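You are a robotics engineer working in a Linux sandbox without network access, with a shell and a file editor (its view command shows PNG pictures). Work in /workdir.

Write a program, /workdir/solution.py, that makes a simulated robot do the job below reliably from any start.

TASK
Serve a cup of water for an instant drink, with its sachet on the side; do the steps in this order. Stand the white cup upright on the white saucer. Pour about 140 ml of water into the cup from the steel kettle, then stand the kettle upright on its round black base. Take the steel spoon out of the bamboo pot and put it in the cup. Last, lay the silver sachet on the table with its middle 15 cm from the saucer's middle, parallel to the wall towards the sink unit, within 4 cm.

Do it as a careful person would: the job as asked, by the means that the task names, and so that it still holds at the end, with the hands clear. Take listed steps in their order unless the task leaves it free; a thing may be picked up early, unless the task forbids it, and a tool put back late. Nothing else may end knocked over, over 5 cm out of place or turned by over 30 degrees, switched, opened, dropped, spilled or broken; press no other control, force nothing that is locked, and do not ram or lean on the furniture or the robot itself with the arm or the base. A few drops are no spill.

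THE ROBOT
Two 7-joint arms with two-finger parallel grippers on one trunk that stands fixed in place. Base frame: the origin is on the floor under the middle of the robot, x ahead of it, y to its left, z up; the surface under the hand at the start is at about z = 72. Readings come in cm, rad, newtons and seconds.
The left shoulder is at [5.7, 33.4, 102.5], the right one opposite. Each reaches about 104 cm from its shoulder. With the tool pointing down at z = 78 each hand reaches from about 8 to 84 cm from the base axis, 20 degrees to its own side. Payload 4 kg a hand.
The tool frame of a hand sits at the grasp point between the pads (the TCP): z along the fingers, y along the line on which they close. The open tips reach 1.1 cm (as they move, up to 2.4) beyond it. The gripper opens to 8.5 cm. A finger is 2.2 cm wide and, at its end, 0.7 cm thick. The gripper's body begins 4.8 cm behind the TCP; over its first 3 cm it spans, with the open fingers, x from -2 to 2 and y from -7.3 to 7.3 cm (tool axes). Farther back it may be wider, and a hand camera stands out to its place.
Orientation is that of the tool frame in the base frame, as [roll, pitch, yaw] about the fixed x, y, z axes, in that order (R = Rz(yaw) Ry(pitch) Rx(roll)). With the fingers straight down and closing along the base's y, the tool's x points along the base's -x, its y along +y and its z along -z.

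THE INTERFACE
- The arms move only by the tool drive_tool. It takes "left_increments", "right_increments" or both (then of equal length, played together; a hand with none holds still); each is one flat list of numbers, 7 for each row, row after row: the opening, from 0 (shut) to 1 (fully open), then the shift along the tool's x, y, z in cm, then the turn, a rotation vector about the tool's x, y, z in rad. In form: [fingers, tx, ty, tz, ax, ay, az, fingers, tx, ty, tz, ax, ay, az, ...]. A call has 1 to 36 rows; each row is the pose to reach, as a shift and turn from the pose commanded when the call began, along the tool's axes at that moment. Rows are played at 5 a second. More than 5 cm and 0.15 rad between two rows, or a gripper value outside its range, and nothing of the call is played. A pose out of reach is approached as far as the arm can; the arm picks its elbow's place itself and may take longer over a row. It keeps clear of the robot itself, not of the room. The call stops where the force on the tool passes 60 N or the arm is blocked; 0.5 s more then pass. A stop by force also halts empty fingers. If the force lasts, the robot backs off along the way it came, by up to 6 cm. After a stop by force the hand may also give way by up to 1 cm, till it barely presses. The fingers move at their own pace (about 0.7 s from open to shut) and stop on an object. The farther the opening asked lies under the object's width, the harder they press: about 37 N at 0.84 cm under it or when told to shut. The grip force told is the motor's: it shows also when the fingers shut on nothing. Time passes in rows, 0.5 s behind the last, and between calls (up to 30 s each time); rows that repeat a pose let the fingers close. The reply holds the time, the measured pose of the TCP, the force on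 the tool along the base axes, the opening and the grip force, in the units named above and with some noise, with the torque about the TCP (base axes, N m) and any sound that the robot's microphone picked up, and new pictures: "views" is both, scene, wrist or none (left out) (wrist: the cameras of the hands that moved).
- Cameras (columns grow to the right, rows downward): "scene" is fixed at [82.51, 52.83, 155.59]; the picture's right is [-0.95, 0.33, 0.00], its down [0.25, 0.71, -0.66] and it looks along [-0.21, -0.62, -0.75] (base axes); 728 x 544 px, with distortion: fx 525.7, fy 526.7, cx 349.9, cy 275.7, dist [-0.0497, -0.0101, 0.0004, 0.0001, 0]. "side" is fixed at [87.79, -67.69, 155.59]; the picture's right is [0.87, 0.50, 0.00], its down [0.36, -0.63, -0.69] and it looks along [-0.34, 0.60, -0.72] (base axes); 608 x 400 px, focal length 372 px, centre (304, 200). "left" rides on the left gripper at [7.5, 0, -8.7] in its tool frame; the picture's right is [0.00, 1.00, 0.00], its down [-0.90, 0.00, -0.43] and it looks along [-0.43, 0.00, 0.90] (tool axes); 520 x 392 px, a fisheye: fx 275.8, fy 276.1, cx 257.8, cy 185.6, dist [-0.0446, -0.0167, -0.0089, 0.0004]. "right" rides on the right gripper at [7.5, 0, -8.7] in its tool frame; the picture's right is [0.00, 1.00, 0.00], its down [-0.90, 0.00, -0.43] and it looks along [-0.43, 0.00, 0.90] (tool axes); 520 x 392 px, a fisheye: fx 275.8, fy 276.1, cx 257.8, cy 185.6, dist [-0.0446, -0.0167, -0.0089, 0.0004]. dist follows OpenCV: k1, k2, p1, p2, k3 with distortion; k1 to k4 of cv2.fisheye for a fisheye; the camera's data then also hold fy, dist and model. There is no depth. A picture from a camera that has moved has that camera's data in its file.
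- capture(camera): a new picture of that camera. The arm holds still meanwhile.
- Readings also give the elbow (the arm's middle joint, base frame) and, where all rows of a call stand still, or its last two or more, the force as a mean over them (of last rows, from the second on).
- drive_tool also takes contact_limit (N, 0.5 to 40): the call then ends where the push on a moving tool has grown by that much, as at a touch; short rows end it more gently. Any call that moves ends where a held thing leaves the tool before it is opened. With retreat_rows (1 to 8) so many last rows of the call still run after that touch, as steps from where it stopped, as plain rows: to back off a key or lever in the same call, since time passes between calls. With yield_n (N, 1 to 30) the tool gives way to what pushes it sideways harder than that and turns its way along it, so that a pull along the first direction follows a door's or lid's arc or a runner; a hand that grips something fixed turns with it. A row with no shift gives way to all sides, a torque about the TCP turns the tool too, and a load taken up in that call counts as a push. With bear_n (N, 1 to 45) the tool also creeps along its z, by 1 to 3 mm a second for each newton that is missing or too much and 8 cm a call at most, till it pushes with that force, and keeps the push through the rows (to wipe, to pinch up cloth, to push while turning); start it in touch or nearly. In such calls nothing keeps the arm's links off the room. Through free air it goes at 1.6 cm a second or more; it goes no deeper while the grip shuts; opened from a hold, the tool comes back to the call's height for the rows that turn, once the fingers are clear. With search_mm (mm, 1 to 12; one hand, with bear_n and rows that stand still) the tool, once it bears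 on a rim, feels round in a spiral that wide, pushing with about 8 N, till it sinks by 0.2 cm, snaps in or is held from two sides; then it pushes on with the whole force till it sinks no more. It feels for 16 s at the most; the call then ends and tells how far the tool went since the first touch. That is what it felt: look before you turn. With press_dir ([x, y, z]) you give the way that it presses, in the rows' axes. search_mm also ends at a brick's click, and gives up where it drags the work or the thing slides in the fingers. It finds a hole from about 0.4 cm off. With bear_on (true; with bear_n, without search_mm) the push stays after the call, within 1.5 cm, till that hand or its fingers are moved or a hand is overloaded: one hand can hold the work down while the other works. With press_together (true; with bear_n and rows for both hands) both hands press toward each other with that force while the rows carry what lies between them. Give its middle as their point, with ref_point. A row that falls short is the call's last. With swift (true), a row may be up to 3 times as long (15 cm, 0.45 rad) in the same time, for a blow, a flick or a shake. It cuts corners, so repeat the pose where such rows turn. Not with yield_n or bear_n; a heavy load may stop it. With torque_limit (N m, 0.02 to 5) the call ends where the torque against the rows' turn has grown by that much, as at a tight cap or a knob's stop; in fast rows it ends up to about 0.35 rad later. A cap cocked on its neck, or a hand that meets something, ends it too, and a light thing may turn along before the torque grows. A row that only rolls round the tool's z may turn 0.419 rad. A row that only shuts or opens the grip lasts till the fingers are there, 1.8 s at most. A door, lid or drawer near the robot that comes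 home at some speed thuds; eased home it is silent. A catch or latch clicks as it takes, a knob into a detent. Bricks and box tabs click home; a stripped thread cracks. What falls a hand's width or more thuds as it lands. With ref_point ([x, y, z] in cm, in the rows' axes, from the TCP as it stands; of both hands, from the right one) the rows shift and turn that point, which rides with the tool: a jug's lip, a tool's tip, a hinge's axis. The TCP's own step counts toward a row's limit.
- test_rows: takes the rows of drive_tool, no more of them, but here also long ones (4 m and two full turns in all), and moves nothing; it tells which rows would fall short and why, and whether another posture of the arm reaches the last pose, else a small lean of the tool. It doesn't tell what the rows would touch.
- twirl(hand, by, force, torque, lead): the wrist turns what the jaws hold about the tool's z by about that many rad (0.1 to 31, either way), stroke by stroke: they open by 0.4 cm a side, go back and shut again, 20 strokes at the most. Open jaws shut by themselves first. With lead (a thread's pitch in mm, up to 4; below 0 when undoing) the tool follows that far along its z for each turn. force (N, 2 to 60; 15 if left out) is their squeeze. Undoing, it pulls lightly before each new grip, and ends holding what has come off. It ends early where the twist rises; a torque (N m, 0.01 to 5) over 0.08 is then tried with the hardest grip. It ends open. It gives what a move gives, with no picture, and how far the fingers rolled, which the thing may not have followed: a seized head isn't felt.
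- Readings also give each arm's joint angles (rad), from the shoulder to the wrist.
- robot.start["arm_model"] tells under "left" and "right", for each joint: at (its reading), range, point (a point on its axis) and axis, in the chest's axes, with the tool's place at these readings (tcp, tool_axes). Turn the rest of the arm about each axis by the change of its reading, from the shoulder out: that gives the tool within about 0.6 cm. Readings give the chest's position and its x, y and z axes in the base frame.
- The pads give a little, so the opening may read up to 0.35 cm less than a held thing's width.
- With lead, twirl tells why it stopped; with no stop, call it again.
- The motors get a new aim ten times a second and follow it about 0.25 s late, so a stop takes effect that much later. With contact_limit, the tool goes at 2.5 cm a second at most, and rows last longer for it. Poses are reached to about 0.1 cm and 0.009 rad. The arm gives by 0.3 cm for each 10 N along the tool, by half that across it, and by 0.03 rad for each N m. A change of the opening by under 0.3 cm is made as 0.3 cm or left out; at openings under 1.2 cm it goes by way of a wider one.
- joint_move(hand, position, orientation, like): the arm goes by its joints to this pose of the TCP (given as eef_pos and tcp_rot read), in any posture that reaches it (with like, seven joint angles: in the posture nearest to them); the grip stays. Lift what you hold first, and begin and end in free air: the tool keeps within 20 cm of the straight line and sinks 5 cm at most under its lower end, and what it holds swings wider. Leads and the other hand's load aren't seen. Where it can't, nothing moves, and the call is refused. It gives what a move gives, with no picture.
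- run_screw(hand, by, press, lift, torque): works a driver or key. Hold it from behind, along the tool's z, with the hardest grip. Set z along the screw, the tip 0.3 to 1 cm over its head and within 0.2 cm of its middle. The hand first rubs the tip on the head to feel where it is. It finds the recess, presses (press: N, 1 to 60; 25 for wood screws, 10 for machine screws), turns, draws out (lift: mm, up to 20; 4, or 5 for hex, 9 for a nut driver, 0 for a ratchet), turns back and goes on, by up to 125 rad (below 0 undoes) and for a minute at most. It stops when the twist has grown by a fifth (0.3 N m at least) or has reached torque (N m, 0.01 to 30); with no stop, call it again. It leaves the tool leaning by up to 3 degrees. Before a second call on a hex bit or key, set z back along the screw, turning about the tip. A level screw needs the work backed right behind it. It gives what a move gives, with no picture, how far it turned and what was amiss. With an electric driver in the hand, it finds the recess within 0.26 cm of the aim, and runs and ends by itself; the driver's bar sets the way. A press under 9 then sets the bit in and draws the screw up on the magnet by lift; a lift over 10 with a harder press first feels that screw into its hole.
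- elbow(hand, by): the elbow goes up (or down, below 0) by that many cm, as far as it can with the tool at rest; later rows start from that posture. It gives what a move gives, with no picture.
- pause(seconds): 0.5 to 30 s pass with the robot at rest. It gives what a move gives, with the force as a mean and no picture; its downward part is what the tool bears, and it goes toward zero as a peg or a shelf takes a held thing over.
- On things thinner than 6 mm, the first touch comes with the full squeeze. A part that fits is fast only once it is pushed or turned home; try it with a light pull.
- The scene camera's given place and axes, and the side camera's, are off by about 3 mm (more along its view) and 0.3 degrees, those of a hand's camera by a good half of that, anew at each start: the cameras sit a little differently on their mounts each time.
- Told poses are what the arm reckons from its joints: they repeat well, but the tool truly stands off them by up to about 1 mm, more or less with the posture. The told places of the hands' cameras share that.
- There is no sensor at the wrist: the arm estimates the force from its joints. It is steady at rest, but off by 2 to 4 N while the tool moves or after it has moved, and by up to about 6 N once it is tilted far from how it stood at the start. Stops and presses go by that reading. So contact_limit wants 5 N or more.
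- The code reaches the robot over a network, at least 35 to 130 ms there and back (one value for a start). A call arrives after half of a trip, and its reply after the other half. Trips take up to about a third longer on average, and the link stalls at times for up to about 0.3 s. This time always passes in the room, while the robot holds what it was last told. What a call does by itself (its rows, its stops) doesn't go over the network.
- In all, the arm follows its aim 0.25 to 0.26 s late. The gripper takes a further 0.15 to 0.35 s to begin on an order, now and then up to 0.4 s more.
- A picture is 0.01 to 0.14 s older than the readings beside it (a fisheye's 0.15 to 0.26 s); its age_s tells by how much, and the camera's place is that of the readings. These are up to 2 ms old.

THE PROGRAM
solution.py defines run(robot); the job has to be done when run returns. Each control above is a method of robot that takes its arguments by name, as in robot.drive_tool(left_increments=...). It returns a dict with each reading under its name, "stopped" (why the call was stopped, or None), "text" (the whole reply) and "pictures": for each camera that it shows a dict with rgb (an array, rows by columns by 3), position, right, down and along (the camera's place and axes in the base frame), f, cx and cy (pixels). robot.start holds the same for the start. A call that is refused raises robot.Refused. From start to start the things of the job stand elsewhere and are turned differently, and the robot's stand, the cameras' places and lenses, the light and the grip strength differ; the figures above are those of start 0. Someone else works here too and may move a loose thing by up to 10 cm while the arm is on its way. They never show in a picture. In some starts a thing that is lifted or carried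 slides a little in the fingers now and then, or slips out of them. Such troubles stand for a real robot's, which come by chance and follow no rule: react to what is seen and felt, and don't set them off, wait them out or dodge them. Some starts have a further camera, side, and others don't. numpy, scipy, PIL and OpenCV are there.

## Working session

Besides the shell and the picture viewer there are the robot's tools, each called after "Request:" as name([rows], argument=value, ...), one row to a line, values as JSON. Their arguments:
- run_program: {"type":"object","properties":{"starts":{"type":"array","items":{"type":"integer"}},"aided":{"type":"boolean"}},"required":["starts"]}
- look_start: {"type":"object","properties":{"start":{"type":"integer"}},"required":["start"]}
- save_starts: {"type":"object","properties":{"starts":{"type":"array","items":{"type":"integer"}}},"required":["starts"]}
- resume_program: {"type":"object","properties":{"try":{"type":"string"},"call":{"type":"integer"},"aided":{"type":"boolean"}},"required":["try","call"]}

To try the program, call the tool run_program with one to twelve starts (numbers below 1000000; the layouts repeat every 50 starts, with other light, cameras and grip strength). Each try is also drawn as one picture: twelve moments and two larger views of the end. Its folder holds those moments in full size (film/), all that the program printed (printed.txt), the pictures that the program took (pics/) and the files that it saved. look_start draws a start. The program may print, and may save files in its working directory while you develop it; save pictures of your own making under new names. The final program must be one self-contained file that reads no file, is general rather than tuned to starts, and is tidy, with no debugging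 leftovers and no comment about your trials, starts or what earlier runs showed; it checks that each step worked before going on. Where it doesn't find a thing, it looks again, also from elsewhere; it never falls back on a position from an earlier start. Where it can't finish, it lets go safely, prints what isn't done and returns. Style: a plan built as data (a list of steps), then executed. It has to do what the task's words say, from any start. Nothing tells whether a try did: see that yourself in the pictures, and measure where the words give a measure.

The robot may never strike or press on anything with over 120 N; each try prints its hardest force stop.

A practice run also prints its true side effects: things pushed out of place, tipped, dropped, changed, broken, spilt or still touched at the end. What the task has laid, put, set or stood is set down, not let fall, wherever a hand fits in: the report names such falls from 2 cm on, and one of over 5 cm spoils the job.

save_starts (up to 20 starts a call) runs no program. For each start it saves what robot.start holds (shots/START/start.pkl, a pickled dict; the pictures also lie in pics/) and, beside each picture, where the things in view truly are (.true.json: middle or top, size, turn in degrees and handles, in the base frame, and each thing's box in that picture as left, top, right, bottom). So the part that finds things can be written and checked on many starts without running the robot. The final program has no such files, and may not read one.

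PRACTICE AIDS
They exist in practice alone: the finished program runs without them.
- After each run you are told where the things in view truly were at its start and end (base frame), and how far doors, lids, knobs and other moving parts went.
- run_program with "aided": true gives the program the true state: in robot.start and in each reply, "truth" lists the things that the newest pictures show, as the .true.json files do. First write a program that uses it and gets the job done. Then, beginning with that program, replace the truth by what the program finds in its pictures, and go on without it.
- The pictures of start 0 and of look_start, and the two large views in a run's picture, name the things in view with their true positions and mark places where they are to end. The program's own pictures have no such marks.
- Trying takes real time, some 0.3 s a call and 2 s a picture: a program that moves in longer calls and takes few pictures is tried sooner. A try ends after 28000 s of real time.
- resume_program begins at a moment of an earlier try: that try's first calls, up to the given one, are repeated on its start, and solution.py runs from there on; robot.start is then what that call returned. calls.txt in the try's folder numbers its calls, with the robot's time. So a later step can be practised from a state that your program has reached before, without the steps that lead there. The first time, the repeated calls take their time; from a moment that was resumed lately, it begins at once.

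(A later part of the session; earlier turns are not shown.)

```bash
cd /workdir && cat solution.py | sed -n 420,900p
```

```text
def ring(centre, radii, heights, angles):
    """Points on circles about an upright axis: one row for each radius and height, one column for each angle."""
    radii, heights = np.broadcast_arrays(radii, heights)
    outward = np.stack([np.cos(angles), np.sin(angles), 0 * angles], -1)
    return centre + radii[:, None, None] * outward + heights[:, None, None] * UP


def circle(radius, height, count=24, span=2 * np.pi):
    outward = ring(0, [1.0], [0.0], (np.arange(count) - count // 2) * span / count)[0]
    return radius * outward + height * UP, outward


def sides(*corners, count=8):
    """Points and normals along a line through the corners on a thing's left side, and along its mirror image."""
    corners = np.array(corners, float)
    at = np.linspace(0, len(corners) - 1, 2 * count + 1)[1::2]
    steps = np.diff(corners, axis=0)[at.astype(int)]
    points, normals = corners[at.astype(int)] + steps * (at % 1)[:, None], np.cross(UP, steps)
    normals /= np.linalg.norm(normals, axis=1, keepdims=True)
    return np.vstack([points, points * [1, -1, 1]]), np.vstack([normals, normals * [1, -1, 1]])


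# How each thing looks from above, and some parts from the side.
LOOKS = {
    'saucer': [Part('grey', 4, *circle(7.4, 1.8)), Part('pale', 1, circle(6, 1.4, 12)[0])],
    'cup': [Part('grey', 4, *circle(4.8, 5.8)), Part('pale', 1, circle(4.2, 5.8, 12)[0]),
            Part('grey', 1.5, *sides([5.4, 0.6, 4.9], [7.1, 0.6, 4.9], count=3))],
    'inside of the cup': [Part('grey', 1, circle(2.5, 5.8, 16)[0])],
    'rim': [Part(cue, weight, circle(radius, 0, 48)[0] @ turn([0, 2.5 * DEG, 0]) + 5.9 * UP)  # it may lean a little
            for cue, weight, radius in (('light', 2, 4.45), ('shade', 1, 3.98), ('shade', 1, 4.92))],
    'kettle': [Part('black', 3, *circle(5.75, 20.3)), Part('black', 0.5, circle(3, 20.6, 8)[0]),
               Part('black', 3.5, *sides([7, 1.6, 20.6], [12.6, 1.6, 20.6], count=5)),
               Part('black', 1.5, *sides([-8, 0.4, 19.9], [-5.3, 2.6, 20.1], count=3))],
    'switch': [Part('red or glaring', 1, np.array([[11.25, 0, 22.2]]))],
    'handle': [Part('dark', 3, HANDLE), Part('bare', 2, HANDLE + [2.6, 0, 0.7])],
    'base': [Part('black', 4, *circle(9.5, 1.5)), Part('black', 1, circle(4.5, 1.6, 8)[0])],
    'edge of the base': [Part('dark', 1, *circle(9.4, 0.2, 25, 2.7))],
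    'foot on the base': [Part('black', 1, circle(8.0, 4.0, 25, 2.4)[0], UP)],
    'pot': [Part('dark', 4, *circle(3.55, 10)), Part('dark', 1, circle(1.5, 10, 8)[0])],
    'mug': [Part('green', 1, circle(3.2, height, 8)[0]) for height in (2, 5)] + [Part('pale', 2, *circle(3.85, 9.5))],
    'sachet': [Part('pale', 0.5, *circle(3.9, 0.5)), Part('pale', 1, circle(1.8, 0.8, 8)[0]),
               Part('pale', 4, *sides([-3.25, 0, 0.5], [-3.25, 4.1, 0.5], [0, 4.1, 0.5], [3.25, 4.1, 0.5],
                                      [3.25, 0, 0.5], count=12))],
    'leaning spoon': [Part('bare', 1, *sides([-2.8, 0.75, 1.0], [2.2, 0.3, 8.5])),
                      Part('grey', 1, *sides([5.2, 1.8, 12.8], [6.2, 1.4, 14.4], [6.8, 0, 15.1], count=4))],
    'spoon': [Part('grey', 1.8, *sides([-8.6, 0.7, 0.4], [2.6, 0.3, 1], count=10)),
              Part('grey', 1, *sides([3.2, 0.5, 1], [4.4, 1.5, 1], [6, 1.8, 1], [7.8, 1.3, 1], [8.8, 0, 1], count=8))],
    'stirring spoon': [Part('grey', 1, *sides([7.6, 0.55, 8.4], [11.6, 0.7, 11.1]))],
}
ROUND = ('saucer', 'base', 'pot', 'mug')
DARK_CUES = ('black', 'dark', 'grey')


class Picture:
    """A hand camera's picture, and cues from -1 to 1 that tell the things from the wooden table."""

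    def __init__(self, data, tool, opening):
        self.data = data
        self.rgb = np.asarray(data['rgb'], np.float32)
        self.eye = np.array(data['position'], float)
        self.axes = np.array([data['right'], data['down'], data['along']], float)
        self.clear = self.beside_fingers(tool, opening)
        red, green, blue = np.moveaxis(cv2.GaussianBlur(self.rgb, (0, 0), 0.8) + 5, -1, 0)
        warm, tint, light = np.log(red / blue), np.log(green / red), red + green + blue
        lit = self.clear & (light > 0.6 * np.median(light[self.clear]))
        wood = lit & (warm > np.percentile(warm[lit], 80) - 0.2)
        warm, tint, light = warm - np.median(warm[wood]), tint - np.median(tint[wood]), light / np.median(light[wood])
        grey, bright = (-0.29 - warm) / 0.12, np.log(light / cv2.GaussianBlur(light, (0, 0), 5)) / 0.05
        cues = {'wood': np.minimum(-grey, (light - 0.3) / 0.1), 'grey': grey, 'light': bright, 'shade': -bright,
                'pale': np.minimum(np.minimum(grey, (light - 0.42) / 0.12), (0.3 - tint) / 0.08),
                'black': np.minimum(grey + 1, (0.55 - light) / 0.2), 'dark': (0.5 - light) / 0.15,
                'bare': (light - 0.2) / 0.1, 'green': np.minimum((tint - 0.35) / 0.1, (light - 0.2) / 0.1),
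                'red': np.minimum((-0.4 - tint) / 0.1, (light - 0.15) / 0.1)}
        cues['red or glaring'] = np.maximum(cues['red'], np.minimum(grey, (light - 1.3) / 0.1))
        self.cues = {name: (np.clip(cue, -1, 1) * self.clear).astype(np.float32) for name, cue in cues.items()}

    def beside_fingers(self, tool, opening):
        """The pixels that show the room, not the gripper or the lens's dark corners."""
        height, width = self.rgb.shape[:2]
        half, tip = opening / 2, 2.7 - 1.3 * opening / OPEN
        side = np.array([[2, 1, -4.2], [-1.3, half - 0.4, -2], [-1.3, half - 0.4, tip], [1.5, half - 0.4, tip],
                         [1.5, half + 1.4, tip], [1.8, half + 2.6, -1.5], [2.5, 8.5, -4.5]])
        line = self.project(tool[0] + np.vstack([side[::-1] * [1, -1, 1], side]) @ tool[1].T)
        clear = cv2.circle(np.zeros((height, width), np.uint8), (width // 2, height // 2), int(0.5 * width), 1, -1)
        return cv2.fillPoly(clear, [np.vstack([[0, height], line, [width, height]]).astype(np.int32)], 0) > 0

    def hide(self, foot, radius, height, cues=None):
        """Draw no conclusions from the part of the picture that an upright cylinder covers."""
        points = ring(foot, [radius], [0, height], np.arange(12) * 30 * DEG).reshape(-1, 3)
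        hull = cv2.convexHull(self.project(points).astype(np.int32))
        for name in cues or self.cues:
            cv2.fillConvexPoly(self.cues[name], hull, 0)

    def project(self, points):
        x, y, z = np.moveaxis((points - self.eye) @ self.axes.T, -1, 0)
        aside = np.hypot(x, y) + 1e-9
        angle = np.minimum(np.arctan2(aside, z), 1.35)
        scale = angle * np.polyval([*self.data['dist'][::-1], 1], angle ** 2) / aside
        lens = self.data
        return np.stack([lens['cx'] + lens['f'] * x * scale, lens['cy'] + lens['fy'] * y * scale], -1)

    def sample(self, image, points):
        """The image's values at a two-dimensional array of points; 0 outside it."""
        return cv2.remap(image, self.project(points).astype(np.float32), None, cv2.INTER_LINEAR)

    def match(self, parts, places, headings, margin):
        """How well a thing at each of these places, so turned, agrees with the picture: from -1 to 1."""
        cos, sin = np.cos(headings)[:, None], np.sin(headings)[:, None]

        def mean(cue, points):
            x, y, z = points.T
            there = places[:, None] + np.stack([cos * x - sin * y, sin * x + cos * y, z + 0 * cos], -1)
            return self.sample(self.cues[cue], there).mean(1)

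        scores = [mean(cue, points) if normals is None else
                  (mean(cue, points - margin * normals) - mean(cue, points + margin * normals)) / 2
                  for cue, _, points, normals in parts]
        return np.average(scores, 0, [part.weight for part in parts])


def agreement(pictures, parts, places, headings, margin):
    return sum(np.maximum(picture.match(parts, places, headings, margin), 0) ** 3 for picture in pictures) ** (1 / 3)


def spread(shifts, angles):
    x, y, angle = (part.ravel() for part in np.meshgrid(shifts, shifts, angles))
    return np.c_[x, y, 0 * x], angle


def around(place, reach, step):
    return place + spread(np.arange(-reach, reach + step / 2, step), [0])[0]


def refine(pictures, look, guess):
    """The best match close to the guess, in ever finer steps: (thing, how well it agrees)."""
    (place, heading), steps = guess, np.arange(-3, 4)
    for step, margin, angle in ((0.45, 0.6, 0.09), (0.2, 0.35, 0.04), (0.07, 0.2, 0.012)):
        shifts, angles = spread(steps * step, [0] if look in ROUND else steps * angle)
        scores = agreement(pictures, LOOKS[look], place + shifts, heading + angles, margin)
        best = scores >= scores.max() - 0.004
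        place, heading = place + shifts[best].mean(0), heading + angles[best].mean()
    return Thing(place, wrap(heading)), agreement(pictures, LOOKS[look], place[None], np.array([heading]), 0.45)[0]


def search(pictures, look, places):
    """The best match near any of these places, turned whichever way: (thing, how well it agrees)."""
    parts, turns = LOOKS[look], np.zeros(1) if look in ROUND else np.arange(24) * 15 * DEG
    if 'spoon' not in look:  # the other things' first two parts are round, which narrows the places down quickly
        places = places[np.argsort(-agreement(pictures, parts[:2], places, np.zeros(len(places)), 1.0))[:40]]
    scores = np.array([agreement(pictures, parts, places, np.full(len(places), heading), 0.9) for heading in turns])
    found = []
    for _ in range(3):
        row, column = np.unravel_index(np.argmax(scores), scores.shape)
        found.append(refine(pictures, look, Thing(places[column], turns[row])))
        scores[np.ix_(np.abs(wrap(turns - turns[row])) < 0.6, np.linalg.norm(places - places[column], axis=1) < 3)] = 0
    return max(found, key=lambda match: match[1])


def fits(pictures, look, thing, play, rises=(0,)):
    """How well the thing agrees with the least fitting of the pictures, if it may be a little off its place."""
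    shifts, angles = spread(np.arange(-play, play + 0.1, 0.3), [thing.heading])
    return max(np.min([picture.match(LOOKS[look], thing.place + shifts + rise * UP, angles, 0.6)
                       for picture in pictures], 0).max() for rise in rises)


def near_side(picture, look, place):
    """The middle of a round thing near this place, from the arc that it turns to the camera; None if there is none."""
    places = around(place, 6, 0.15)
    scores = picture.match(LOOKS[look], places, np.full(len(places), heading_of(picture.eye - place)), 0.3)
    return places[scores > scores.max() - 0.01].mean(0) if scores.max() > 0.3 else None


def table_span(pictures):
    """The x of the table's front edge and of the wall behind it."""
    xs, ys = np.arange(5, 135, 0.5), np.arange(-45, 40, 2.0)
    grid = np.stack(np.broadcast_arrays(xs[:, None], ys, TABLE), -1)
    wood = np.max([picture.sample(picture.cues['wood'], grid) for picture in pictures], 0)
    inside = np.cumsum((wood > 0.3).mean(1) - 0.35)
    wall = int(np.argmax(inside))
    return xs[np.argmin(inside[:wall + 1])], xs[wall]


def water_in(picture, cup):
    """The millilitres in the cup, from the line round its far wall below which the wall looks less red."""
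    heights = np.arange(CUP_INSIDE[0, 0], 5.75, 0.05)
    radii = np.interp(heights, *CUP_INSIDE.T)
    wall = ring(cup, radii, heights, heading_of(cup - picture.eye) + np.linspace(-1.3, 1.3, 78))
    strips = picture.sample(picture.rgb, wall).reshape(len(heights), -1, 6, 3).mean(2) + 5
    rise = cv2.filter2D(np.log(strips) @ [1.05, -0.5, -0.5], -1, np.r_[[-1] * 6, 0, [1] * 6][:, None] / 6)
    light = strips[heights > 1.7].mean((0, 2))  # the line fades in the shade
    score = np.average(np.clip(rise, -0.02, 0.08), 1, light ** 4) * (heights > 1.4) * (heights < 5.4)
    line = int(np.argmax(score))
    return float(np.sum(np.pi * radii[:line + 1] ** 2) * 0.05) if score[line] > 0.021 else 0.0


# ---------------------------------------------------------------- the room

# Upright cylinders round each thing: (offset along its x, radius, height). The mug's include the bottles behind it.
SHAPES = {'cup': [(0, 4.9, 6.2), (6.2, 1.4, 5.8)], 'saucer': [(0, 7.5, 1.9)], 'base': [(0, 9.6, 2.0)],
          'kettle': [(0, 8.3, 3), (0, 7.8, 12), (0, 6.8, 22.3), (-7, 1.6, 20.3), (8.5, 1.8, 22.3), (11, 1.8, 22.3),
                     (13.5, 1.7, 19.5)],
          'pot': [(0, 4.3, 10.2)], 'mug': [(0, 4.7, 9.8), (13, 4.5, TALLEST)], 'sachet': [(0, 4.8, 1.3)],
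          'leaning spoon': [(5, 2.4, 16)], 'spoon': [(6, 2.8, 1.5), (-6, 2.8, 1.5)],
          'stirring spoon': [(6, 1.5, 8.5), (8.5, 1.5, 10), (11, 1.5, 12)]}


def on_table(place, height=0.0):
    return np.array([place[0], place[1], TABLE + height])


def pose_of(thing):
    return thing.place, turn(thing.heading * UP)


class Room:
    """Where the things are believed to be. Until they are known, the floor lies above the tallest of them."""

    def __init__(self):
        self.things = {}
        self.edge, self.wall, self.floor = 20.0, 90.0, TABLE + TALLEST

    def posts(self, name):
        place, heading = self.things[name]
        return [(*(place + out * toward(heading))[:2], radius, place[2] + top) for out, radius, top in SHAPES[name]]

    def gap(self, centres, radii, but=()):
        """The least gap from each set of balls to the wall, its shelf and the things not named in but."""
        to_wall = self.wall - centres[..., 0]
        to_shelf = np.maximum(to_wall - SHELF[0], SHELF[1] - centres[..., 2])
        gap = (np.minimum(to_wall, to_shelf) - radii).min(1)
        posts = [post for name in self.things if name not in but for post in self.posts(name)]
        return np.minimum(gap, gap_to(posts, centres, radii)) if posts else gap

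    def passage(self, balls, poses, but):
        """What it costs to carry a thing made of these balls through the poses: more the nearer it passes others."""
        fine = [pose for a, b in zip(poses, poses[1:]) for pose in between(a, b, 10)]
        centres = np.array([place + balls[:, :3] @ rot.T for place, rot in fine])
        gap = min(self.gap(centres, balls[:, 3], but).min(), gap_to(STAND, centres, balls[:, 3]).min())
        return 2 * max(0, 3 - gap) ** 2 if gap > -1 else np.inf

    def places(self, step, inset=2):
        x, y = np.meshgrid(np.arange(self.edge + inset, self.wall - inset, step), np.arange(-55, 60, step))
        return np.c_[x.ravel(), y.ravel(), np.full(x.size, TABLE)]

    def free_places(self, radius, near, but=()):
        """Places in easy reach with about this much room round them, the roomy ones close to near first."""
        places = self.places(5, radius - 2)
        gap = self.gap(places[:, None], np.array([radius]), but)
        cost = np.linalg.norm(places - near, axis=1) + 8 * np.maximum(0, -gap)
        return [places[i] for i in np.argsort(cost) if gap[i] > -4 and places[i, 0] < 73 and abs(places[i, 1]) < 50]

    def hide(self, picture, names):
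        """Keep these things from being taken for another one. What lies on the base stays in view."""
        for name in names:
            for x, y, radius, top in self.posts(name):
                foot = top - 3 if 'spoon' in name else self.things[name].place[2]
                picture.hide(np.array([x, y, foot]), radius + 0.3, top - foot, DARK_CUES if name == 'base' else None)


# ---------------------------------------------------------------- holds and views

def pinch(point, lean, flip, opening, beyond):
    """The tool's pose in a thing's frame when it closes along y on the point, with the fingers' ends beyond it.

    It comes from above with the wrist leant toward x. The camera is on that side, or on the other with flip.
    """
    rot = frame(-UP * np.cos(lean) - toward(0) * np.sin(lean), toward(np.pi * flip))
    return backed((np.array(point, float), rot), fingertip(opening) - beyond)


def above(pose, height=10.0):
    """A pose over this one and a little back along the fingers, so that an outstretched arm can reach it too."""
    return backed(raised(pose, 0.7 * height), 0.3 * height)


def effort(path):
    """What it costs to carry a thing through these poses: a short, low way with little turning is best."""
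    return sum(0.04 * np.linalg.norm(b[0] - a[0]) + 0.7 * np.linalg.norm(turn_vector(a[1].T @ b[1]))
               for a, b in zip(path, path[1:]))


def viewing(eye, target, up):
    """The tool's pose when its camera sees the target from eye, clear of the fingers, with up at the picture's top."""
    return compose((eye, frame(target - eye, up) @ turn([0, -0.15, 0])), inverse(CAMERA))


def views_of(target, distance, slants):
    """Ways to a view of the target, labelled with the side that it is seen from; the cheapest from straight above."""
    return [Way(6 * slant, [viewing(target + distance * (UP * np.cos(slant) + toward(side) * np.sin(slant)),
                                    target, up * toward(side))], side)
            for slant in slants for side in np.arange(0, 360, 30) * DEG for up in (1, -1)]


def with_the_light(views):
    """Prefer the views into the cup that have the room's light, which comes from the robot's left, behind them."""
    return [view._replace(cost=view.cost + 5 * (1 - np.cos(view.label - 105 * DEG))) for view in views]


# The kettle's frame has its origin in the middle of the foot, x toward the handle and z up.
SPOUT, TOE = np.array([-8.3, 0.0, 19.8]), np.array([-8.0, 0.0, 0.0])
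KETTLE_MIDDLE, KETTLE_KILOS = np.array([1.5, 0.0, 9.0]), 1.45
LIFTING_REACH, LANDING_REACH = 92.5, 95.3  # from the shoulder; farther out the arm sags under the kettle
SHORT = 5.0
KETTLE_BALLS = np.array([[0, 0, 8.3, 7.9], [0, 0, 15, 7], [-7, 0, 19, 1.8], [10, 0, 19.5, 2.8], [13.5, 0, 14, 2]]
                        + [[*(6.0 * toward(a) + 2.2 * UP), 2.3] for a in np.arange(8) * 45 * DEG])
LANDING_TILT, CARRY_TILT, HANGING, STEEPEST = np.array([7, 15, 53, 86]) * DEG
POUR_HEADINGS = np.arange(130, 271, 10) * DEG
CROOK = np.array([12.15, 0.0, 16.05])
WEDGE, PINCH, HANDLE_WIDTH = 25 * DEG, 97 * DEG, 2.4
ROLLS, ROLL_OPENINGS = np.array([32, 35, 50, 65, 80, 100]) * DEG, [OPEN, 8.0, 6.2, 5.0, 4.2, 3.5]
PINCH_OPENINGS = [3.2, 2.8, 2.4, 2.0, 1.6, 1.2, 0.0]


def kettle_pose(place, heading, tilt=0.0, point=np.zeros(3)):
    """The kettle's pose with this point of it at place, tipped toward its spout by tilt."""
    rot = turn(heading * UP) @ turn([0, -tilt, 0])
    return place - rot @ point, rot


def handle_hold(roll=WEDGE, opening=OPEN):
    """The tool's pose in the kettle's frame when it comes from the side, one finger's edge at the loop's CROOK.

    At the roll WEDGE the other finger of the wide-open hand is under the handle's lower bend: the weight wedges the
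    handle between the two as in a spanner, so no squeeze is needed. At the roll PINCH the pads lie flat on the handle.
    """
    rot = turn([0, -roll, 0]) @ frame([0, -1, 0], toward(0))
    return CROOK + rot @ [-1.1, -opening / 2, 1.9 - fingertip(opening)], rot


def aloft(pose, kettle):
    """The pose high over this one. From the base by the wall the way leads inward too, which spares the shoulder."""
    return pose[0] + [-6 * (kettle.place[2] > TABLE + 1), 0, 11], pose[1]


def lift_path(kettle):
    """The hand's poses from above the table into the wedged hold, and on until the kettle is in the air."""
    standing, hold = pose_of(kettle), handle_hold()
    loose = np.array([13.4, hold[0][1], 11.6]), handle_hold(45 * DEG)[1]
    tipped = compose(kettle_pose(standing[0] + standing[1] @ TOE, kettle.heading, CARRY_TILT, TOE), hold)
    beside = compose(standing, backed(loose, 6.5))
    return [raised(backed(beside, 3), 14), beside, compose(standing, loose), compose(standing, hold),
            tipped, aloft(tipped, kettle)]


def landing(spot, cost=0.0):
    """The way to set the kettle down at the spot, toe first, and to leave its handle."""
    toe = compose(pose_of(spot), (TOE, np.eye(3)))[0]
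    tipped = compose(kettle_pose(toe, spot.heading, LANDING_TILT, TOE), handle_hold())
    return Way(cost, [aloft(tipped, spot), tipped] + lift_path(spot)[3::-1], spot)


def nudges(base, side):
    """Ways to slide the kettle's foot from this side to the base's middle, cradled by the two open fingertips."""
    ways = []
    for lean, flip in ((65 * DEG, 1), (75 * DEG, 1), (35 * DEG, 0), (45 * DEG, 0)):
        touches = [pinch([6.3 + 1.1 * np.cos(lean) + out, 0, 1.9], lean, flip, OPEN, 0) for out in (SHORT + 3, 0, 5)]
        start, home, away = (compose(pose_of(Thing(base, side)), touch) for touch in touches)
        ways.append(Way(0, [raised(backed(start, 4), 5), start, home, away, raised(backed(away, 4), 5)], side))
    return ways


def pouring(cup, heading, tilt):
    """The kettle's pose at this tilt, with its spout over the cup and its foot clear of the table."""
    early = np.clip((45 * DEG - tilt) / (30 * DEG), 0, 1)
    spout = on_table(cup + (2.5 + 4 * early) * toward(heading), max(10, SPOUT[2] * np.cos(tilt) + 2.5 + 6 * early))
    return kettle_pose(spout, heading, tilt, SPOUT)


def pour_path(cup, heading):
    """The hand's poses from the kettle's arrival at the cup to its steepest tilt."""
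    wedged, pinched = handle_hold(), handle_hold(PINCH, HANDLE_WIDTH)
    return ([compose(pouring(cup, heading, tilt), wedged) for tilt in (CARRY_TILT, 30 * DEG, HANGING)]
            + [compose(pouring(cup, heading, tilt), pinched) for tilt in (HANGING, STEEPEST)])


# The spoon's frame has its origin under its middle as it lies hollow side up, and x toward the bowl.
SPOON_BALLS = np.array([[x, 0, 0.7, 0.7] for x in (-8, -4, 0)] + [[6, 0, 0.7, 2]])
SPOON_IN_POT = np.array([1.1, 0, 8.27]), frame([0.848, 0, -0.53], UP)
SPOON_LYING = np.array([0, 0, -0.6]), turn([0, -6 * DEG, 0])  # with the handle's end down on the table
SPOON_IN_CUP = np.array([4.7, 0, 6.4]), frame([-0.574, 0, 0.819], -toward(0))
# Grips on its handle (place, lean, flip), the best first. The leaning ones are for a spoon that lies awkwardly.
SPOON_GRIPS = [(along, 0, flip) for along in (-2.6, -6) for flip in (0, 1)]
LEANING_GRIPS = [(along, side * lean * DEG, flip) for lean in (25, 48) for along in (-2.6, 1.2, -5)
                 for side in (1, -1) for flip in (0, 1)]
CUP_BALLS = np.array([[0, 0, 4, 4.8], [6, 0, 4.5, 1.5]])
SACHET_BALLS = np.array([[0, 0, 0.5, 0.5]] + [[x, y, 0.5, 0.5] for x in (-3, 3) for y in (-3.8, 3.8)])
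SACHET_WIDTH, SACHET_CORE, DRAG_OPENING = 6.5, 5.4, 1.8  # its soft seams give way as far as the core
LEANS = [(lean * DEG, 0) for lean in (0, 11, 22, 33)] + [(lean * DEG, 1) for lean in (0, 11, 22, 36, 50, 62)]
SAUCER_WELL, BASE_TOP = 0.5, 1.6
CUP_SWING = 0.6  # how far the cup's foot swings toward fingers that pinch its sloping wall


def ways_by_handle(path, grips, cost, label):
    """Ways to carry the lying spoon along the path, taken with the fingertips' lowest corners on the table."""
    ways = []
    for order, (along, lean, flip) in enumerate(grips):
        hold = pinch([along - 1.1 * np.sign(lean) * np.cos(lean), 0, 1.1 * abs(np.sin(lean))], lean, flip, 1, 0)
        poses = [compose(pose, hold) for pose in path]
        ways.append(Way(cost + 2 * (order // 2), [above(poses[0], 12)] + poses + [above(poses[-1])], label))
    return ways


# ---------------------------------------------------------------- the job

WATER = 140  # ml
SACHET_ASIDE = np.array([0.0, -15.0, 0.0])  # along the wall, to the robot's right, where the sink unit is
LOOKOUTS = ([46.0, 22.0, 122.0], [40.0, 12.0, 124.0], [54.0, 30.0, 120.0])


class Job:
    """The actions that the job is made of, and the checks that they worked."""

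    def __init__(self, robot):
        self.room, readings = Room(), dict(robot.start)
        self.things = self.room.things
        self.left, self.right = (Hand(robot, name, readings, self.room) for name in ('left', 'right'))
        self.left.other, self.right.other = self.right, self.left
        self.hold = None  # the right hand's pose in the kettle's frame, while it bears the kettle
        self.stood = self.beside_base = None  # where the kettle was last lifted, and where it last stood on the table
        self.doubted, self.corrected, self.trouble_at = {}, False, self.left.pose[0]

    def use(self, hand):
        """The hand, once the other one is out of its way."""
        hand.other.go_home()
        return hand

    def let_go(self):
        self.trouble_at = self.left.pose[0]
        if self.hold:
            self.set_kettle_down(landing(self.stood))
        self.left.let_go()
        self.right.let_go()

    def withdraw(self):
        self.left.go_home()
        self.right.go_home()

    # finding things

    def overview(self, eye):
        """Pictures of the near and the far part of the table from each hand; eye is where the left camera goes."""
        pictures = []
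        for hand, side in ((self.left, 1), (self.right, -1)):
            place = np.multiply(eye, [1, side, 1])
            self.use(hand).asked = OPEN
            for slant in (0.1, 0.6):
                hand.begin([Way(0, [viewing(place, place - UP + np.tan(slant) * toward(0), -toward(0))])])
                pictures.append(hand.look())
        return pictures

    def seek(self, pictures, name):
        for picture in pictures:
            self.room.hide(picture, [other for other in self.things if other != name])
        thing, score = search(pictures, name, self.room.places(1.3))
        if score > 0.45:
            self.things[name] = thing

    def sight(self, picture, name, reach=12, least=0.55):
        """Find the thing near where it is believed to be. Returns how far off that was, or infinity."""
        place = self.things[name].place
        if name != 'saucer':  # which nothing else resembles
            self.room.hide(picture, [other for other, thing in self.things.items() if apart(thing.place, place) > 6])
        thing, score = search([picture], name, around(place, reach, min(1, reach / 2)))
        off = apart(thing.place, place)
        if score < least - 0.1 * (off < 1.5):  # less proof will do just where the thing is expected
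            return np.inf
        self.things[name] = thing
        return off

    def close_up(self, hand, name, reach=12):
        """Look at the thing from close above, and if need be from aside. True once it is seen where it should be."""
        height = min(21, max(top for *_, top in SHAPES[name]))
        for slants in ((0, 0.25, 0.5, 0.75), (0.35, 0.6, 0.85)):
            self.use(hand).asked = OPEN
            hand.begin(views_of(self.things[name].place + height * UP, 24, slants))
            if self.sight(hand.look(), name, reach) < 3:
                return True
        return False

    def measure(self, hand, name):
        """The thing as it stands now. If it isn't where it was, look over the table again, from other places."""
```

```bash
cd /workdir && cat solution.py | sed -n 900,1200p
```

```text
        """The thing as it stands now. If it isn't where it was, look over the table again, from other places."""
        for eye in (None, *LOOKOUTS[1:]):
            if eye:
                self.seek(self.overview(eye), name)
            if name in self.things and self.close_up(hand, name):
                return self.things[name]
        raise Trouble(f'the {name} is not to be found')

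    def doubt(self, name, sign):
        """Begin anew, unless this sign cast doubt on this very place before and the thing was found there again."""
        place = self.things[name].place
        if all(apart(place, doubted) > 0.8 for doubted in self.doubted.setdefault(sign, [])):
            self.doubted[sign].append(place)
            raise Trouble(f'the {name} seems to have moved')

    def confirm(self, hand, name, look=None, least=0.5):
        """A last look before the grip."""
        if fits([hand.look()], look or name, self.things[name], 0.6) < least:
            self.doubt(name, look or name)

    def survey(self):
        pictures = self.overview(LOOKOUTS[0])
        self.room.edge, self.room.wall = table_span(pictures)
        for name in ('mug', 'saucer', 'cup', 'kettle', 'base', 'pot', 'sachet'):
            self.seek(pictures, name)
        self.measure(self.right, 'kettle')
        self.room.floor = TABLE
        for name in ('saucer', 'cup', 'base', 'sachet'):
            if name not in self.things:
                self.measure(self.right if name == 'base' else self.left, name)
        self.room.wall = max(self.room.wall, self.things['base'].place[0] + 9.5)
        self.spoon_is_in_pot()

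    def all_is_found(self):
        return {'saucer', 'cup', 'kettle', 'base', 'pot', 'leaning spoon', 'sachet'} <= set(self.things)

    # the cup

    def find_rim(self, picture):
        """Place the cup by its rim, which shows against the saucer too; False if that isn't in the picture."""
        place, heading = self.things['cup']
        rim, score = search([picture], 'rim', around(place, 4, 0.25))
        if score < 0.27:
            return False
        self.things['cup'] = Thing(rim.place, heading)
        return True

    def looks_into_cup(self):
        """Pictures that show the cup's rim, from one slant after the other."""
        for slant in (0.72, 0.5, 0.85):
            self.use(self.left).asked = OPEN
            self.left.begin(with_the_light(views_of(self.things['cup'].place + 4 * UP, 24, [slant])))
            picture = self.left.look()
            if self.find_rim(picture):
                yield picture

    def cup_is_at_saucer(self):
        """Look at the saucer, and at the cup if that was put there."""
        saucer = self.measure(self.left, 'saucer')
        return (apart(self.things['cup'].place, saucer.place) < 12
                and (self.find_rim(self.left.look()) or any(self.looks_into_cup())))

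    def cup_to_saucer(self):
        hand = self.left
        if not self.cup_is_at_saucer():
            self.things['cup'] = Thing(on_table(self.things['cup'].place), self.things['cup'].heading)
            self.measure(hand, 'cup')
        cup, saucer, ways, low = self.things['cup'], self.things['saucer'], [], ['cup', 'saucer', 'sachet']
        for lift in (3, 18):
            there = pose_of(Thing(on_table(saucer.place, SAUCER_WELL), cup.heading))
            path = [pose_of(cup), raised(pose_of(cup), lift), raised(there, lift), raised(there, 6), there]
            cost = 0.1 * lift + self.room.passage(CUP_BALLS, path[1:], low)
            for side, flip in product(np.arange(70, 291, 27.5) * DEG, (0, 1)):
                hold = compose(pose_of(Thing(np.zeros(3), side + np.pi / 2)), pinch([0, -4.45, 6], 0, flip, 0.7, 2.1))
                poses = [compose(pose, hold) for pose in [raised(path[0], 12)] + path]
                ways.append(Way(cost, poses, toward(cup.heading + side)))
        way = hand.begin(ways, near=low, opening=3.5)
        _, take, high, over, lookout, put = way.poses
        hand.follow([raised(take, 4)], 2, opening=3.5)
        hand.enclose(take)
        self.confirm(hand, 'cup', 'inside of the cup', least=0.3)
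        hand.squeeze(0, 0.3, 1.4)
        hand.follow([high, over, lookout], 2.5)
        picture = hand.look()
        picture.hide(on_table(saucer.place, SAUCER_WELL + 6), 5.2, 6.2)  # the cup in the hand
        if not 1.5 < self.sight(picture, 'saucer', least=0.42) < np.inf:
            self.things['saucer'] = saucer
        put = put[0] + self.things['saucer'].place - saucer.place - CUP_SWING * way.label, put[1]
        hand.follow([raised(put, 3), raised(put, 1.8)], 2)
        hand.feel(raised(put, -1), 0.3)
        if hand.aim[0][2] > put[0][2] + 0.85:
            self.doubt('saucer', 'early touch')
        hand.release(3)
        self.things['cup'] = Thing(on_table(self.things['saucer'].place, SAUCER_WELL), cup.heading)
        hand.follow([raised(hand.aim, 3), raised(hand.aim, 12)], 2)

    def cup_is_on_saucer(self):
        return self.cup_is_at_saucer() and apart(self.things['cup'].place, self.things['saucer'].place) < 1.3

    # the kettle

    def turn_kettle(self):
        """Turn the kettle where it stands, by the top of its handle, until the right hand can take it from the side."""
        hand = self.use(self.right)
        place, now = self.measure(hand, 'kettle')
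        pivot, cup = place - 1.5 * toward(now), self.things['cup'].place

        def turned(by):
            return Thing(pivot + 1.5 * toward(now + by), now + by)

        goals = list(np.arange(120, 241, 10) * DEG) + [now] * int(abs(wrap(now - np.pi)) < 65 * DEG)
        ways = [Way(1.2 * abs(wrap(goal - 185 * DEG)) + 1.5 * (goal != now) + 0.3 * abs(wrap(goal - now)),
                    lift_path(turned(wrap(goal - now))) + pour_path(cup, heading), wrap(goal - now))
                for goal in goals for heading in POUR_HEADINGS[1::2]]
        ranked = hand.rank(ways, taken='kettle')
        if not ranked:
            raise Trouble('the kettle is out of reach')
        if not ranked[0][1].label:
            return
        ways = []
        for order, by in enumerate(list(dict.fromkeys(way.label for _, way, _ in ranked if way.label))[:3]):
            for lean in np.array([-20, -10, 0, 12]) * DEG:
                for flip in (0, 1):
                    hold = pinch([10.3, 0, 19.7], lean, flip, 3.3, 2.2)
                    arc = [compose(pose_of(turned(part)), hold) for part in np.linspace(0, by, 13)]
                    ways.append(Way(order + abs(lean), [backed(arc[0], 11)] + arc + [backed(arc[-1], 11)], by))
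        way = hand.begin(ways, taken='kettle')
        hand.follow([backed(way.poses[1], 6)])
        self.confirm(hand, 'kettle', 'switch')
        hand.follow([backed(way.poses[1], 4)], opening=6.5)
        hand.enclose(way.poses[1])
        hand.squeeze(0, 2.4, 4)
        hand.follow(way.poses[2:-1], 2, 0.08)
        hand.release(6.5)
        hand.follow(way.poses[-1:])
        self.things['kettle'] = turned(way.label)

    def bear(self, rows):
        """Play rows with the kettle in the hand. It rests loosely there, which the robot may take for a loss."""
        while rows:
            stopped = self.right.drive(rows[:36])
            if stopped and 'left the tool' not in stopped:
                raise Trouble(f'right hand: {stopped}')
            row = int(stopped.split('row ')[1].split()[0]) if stopped else 36
            rows = rows[min(row, max(1, len(rows) - 1)) if stopped else 36:]

    def carry(self, poses, shift, angle):
        """Move the kettle through its poses in the present hold."""
        self.bear(self.right.rows([compose(pose, self.hold) for pose in poses], shift, angle))

    def change_hold(self, kettle, to_pinch):
        """Roll the hand about the finger that the balanced kettle hangs on, from the wedge to the pinch or back."""
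        rolls = np.linspace(WEDGE, PINCH, 22)
        openings = np.interp(rolls, ROLLS, ROLL_OPENINGS)
        holds = [(handle_hold(roll, opening), opening) for roll, opening in zip(rolls, openings)]
        holds += [(handle_hold(PINCH, max(opening, HANDLE_WIDTH)), opening) for opening in PINCH_OPENINGS]
        holds = holds if to_pinch else holds[::-1]
        self.bear([(compose(kettle, hold), opening) for hold, opening in holds])
        self.hold = holds[-1][0]

    def lift_kettle(self, onward, burden=None):
        """Wedge the handle and lift the kettle, in a posture from which the arm can follow one of the ways onward."""
        hand = self.right
        self.stood = self.measure(hand, 'kettle')
        ways = [Way(way.cost, lift_path(self.stood) + way.poses) for way in onward]
        way = hand.begin(ways, burden=burden, near=['base'], taken='kettle')
        beside, inside, seated, tipped, lifted = way.poses[1:6]
        hand.enclose(beside)
        hand.enclose(inside)
        self.confirm(hand, 'kettle', 'handle')
        unloaded, self.hold = hand.read('force')[2], handle_hold()
        self.bear(hand.rows([seated], 1, 0.04))
        self.bear(hand.rows([tipped], 0.7, 0.03))
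        self.bear(hand.rows([lifted], 1.5, 0.03))
        del self.things['kettle']
        if unloaded - hand.read('force')[2] < 5:
            raise Trouble('the kettle did not come up with the hand')

    def set_kettle_down(self, way):
        hand = self.right
        over, tipped, seated, inside, beside, clear = way.poses
        self.bear(hand.rows([over], 2.5, 0.06))
        self.bear(hand.rows([tipped], 1.2, 0.03))
        self.bear(hand.rows([seated], 0.7, 0.03))
        self.things['kettle'], self.hold = way.label, None
        self.bear(hand.rows([inside, beside], 1, 0.04))
        hand.follow([clear])

    def watch_cup(self, heading):
        """Bring the left camera to where it sees into the cup, beside the kettle."""
        cup, to_kettle = self.things['cup'].place, inverse(self.hold)
        self.right.load = np.c_[KETTLE_BALLS[:, :3] @ to_kettle[1].T + to_kettle[0], KETTLE_BALLS[:, 3]]
        views = [Way(abs(abs(side - heading) - 110 * DEG),
                     [viewing(cup + 16 * toward(side) + 22 * UP, cup + 4 * UP, UP)], side)
                 for side in heading + np.r_[-170:-69:20, 70:171:20] * DEG]
        try:
            self.left.begin(with_the_light(views))
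        finally:
            self.right.load = np.zeros((0, 4))

    def fill(self, tilt_to):
        """Tip the kettle little by little until the camera sees enough water in the cup."""
        aimed_at, picture = self.things['cup'].place, self.left.look()
        if not self.find_rim(picture) or apart(self.things['cup'].place, aimed_at) > 1.5:
            raise Trouble('the cup is not under the spout')
        cup = self.things['cup'].place
        tilt, water = HANGING, water_in(picture, cup)
        while water < WATER - 12 and tilt < STEEPEST:
            tilt += DEG * (0.35 if water else 0.8)
            tilt_to(tilt)
            water = max(water, water_in(self.left.look(), cup))

    def pour(self):
        hand, cup = self.right, self.things['cup'].place
        self.lift_kettle([Way(0, pour_path(cup, heading)) for heading in POUR_HEADINGS[1::2]])
        tilts, lifted = [CARRY_TILT, 30 * DEG, 45 * DEG, HANGING], compose(hand.aim, inverse(self.hold))
        ways = [Way(0.5 * abs(heading - 200 * DEG) + self.room.passage(
                    KETTLE_BALLS, [lifted] + [pouring(cup, heading, tilt) for tilt in tilts + [STEEPEST]],
                    ['cup', 'saucer', 'sachet']), pour_path(cup, heading), heading) for heading in POUR_HEADINGS]
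        heading = hand.choose(ways, near=['cup', 'saucer']).label

        def tilt_to(*angles, pace=0.04):
            self.carry([pouring(cup, heading, angle) for angle in angles], 2, pace)

        tilt_to(*tilts[:2], pace=0.06)
        self.watch_cup(heading)
        tilt_to(*tilts[2:])
        self.change_hold(pouring(cup, heading, HANGING), True)
        try:
            self.fill(tilt_to)
        finally:
            tilt_to(HANGING)
            self.change_hold(pouring(cup, heading, HANGING), False)
            tilt_to(*tilts[2::-1], pace=0.05)
            self.left.go_home()
        self.set_kettle_down(landing(self.stood))

    def cup_is_filled(self):
        return any(water_in(picture, self.things['cup'].place) > WATER - 25 for picture in self.looks_into_cup())

    def move_kettle(self, landings):
        to_kettle = inverse(handle_hold())
        weight = np.r_[to_kettle[0] + to_kettle[1] @ KETTLE_MIDDLE, KETTLE_KILOS]
        leaving, touching = 4, -5  # the poses in which its toe leaves the ground and touches it

        def with_passage(*before):
            return [way._replace(cost=way.cost + self.room.passage(
                KETTLE_BALLS, [compose(pose, to_kettle) for pose in (*before, *way.poses[:2])],
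                ['kettle', 'base', 'saucer', 'sachet'])) for way in landings]

        self.lift_kettle(with_passage(), ([leaving, touching], weight))
        self.set_kettle_down(self.right.choose(with_passage(self.right.aim), burden=([touching], weight),
                                               near=['base', 'sachet']))

    def nudge_kettle(self):
        """Slide the kettle on until it drops over the boss in the base's middle."""
        hand, (place, heading), base = self.right, self.things['kettle'], on_table(self.things['base'].place, BASE_TOP)
        ways = [way._replace(cost=20 * abs(by)) for by in np.arange(-60, 61, 15) * DEG
                for way in nudges(base, heading_of(place - base) + by) if abs(wrap(way.label - heading)) > 50 * DEG]
        _, start, home, away, clear = hand.begin(ways, near=['base'], taken='kettle').poses
        hand.follow([start], 1.5)
        hand.feel(home, 0.3, 20)
        self.things['kettle'] = Thing(base, heading)
        hand.follow([away, clear], 1.5)

    def kettle_to_base(self):
        """Set the kettle on the base. Where that is too far out, set it down a little short and slide it on."""
        hand, shoulder = self.use(self.right), self.right.chain.points[1]
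        if apart(self.things['kettle'].place, self.things['base'].place) < 12:  # it sits askew, and hides the base
            self.corrected = True
            if apart(self.things['kettle'].place, shoulder) > LIFTING_REACH:
                return self.nudge_kettle()
            self.move_kettle([landing(self.beside_base)])
        self.beside_base = self.things['kettle']
        base = on_table(self.measure(hand, 'base').place, BASE_TOP)
        if apart(base, shoulder) < LANDING_REACH:
            return self.move_kettle([landing(Thing(base, heading)) for heading in np.arange(90, 181, 10) * DEG])
        ways = [way for side in np.arange(150, 211, 12) * DEG for way in nudges(base, side)]
        sides = {way.label: cost for cost, way, _ in hand.rank(ways, near=['base'], taken='kettle')[::-1]}
        self.move_kettle([landing(Thing(base + SHORT * toward(side), side - by), cost)
                          for side, cost in sides.items() for by in np.arange(55, 96, 10) * DEG])
        self.nudge_kettle()

    def settle_kettle(self):
        """A kettle that leans may be perched on the boss: then a small push from that side seats it."""
        if self.kettle_is_on_base() and apart(self.things['kettle'].place, self.things['base'].place) > 1.3:
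            self.nudge_kettle()

    def kettle_is_on_base(self):
        """Compare its foot with the base's edge. It can't sit quite true where the cord lies over or under the base."""
        hand, base = self.right, self.things['base'].place
        if apart(self.measure(hand, 'kettle').place, base) > 9:
            return False
        views = views_of(base + 2 * UP, 30, [0.75])  # best from between the kettle's handle and its shadow
        hand.begin([view._replace(cost=5 * abs(view.label - 200 * DEG)) for view in views])
        picture = hand.look()
        self.room.hide(picture, [name for name in self.things if name not in ('kettle', 'base')])
        foot, base = (near_side(picture, look, base) for look in ('foot on the base', 'edge of the base'))
        if foot is None or base is None:
            return False
        self.things['base'] = Thing(base)
```

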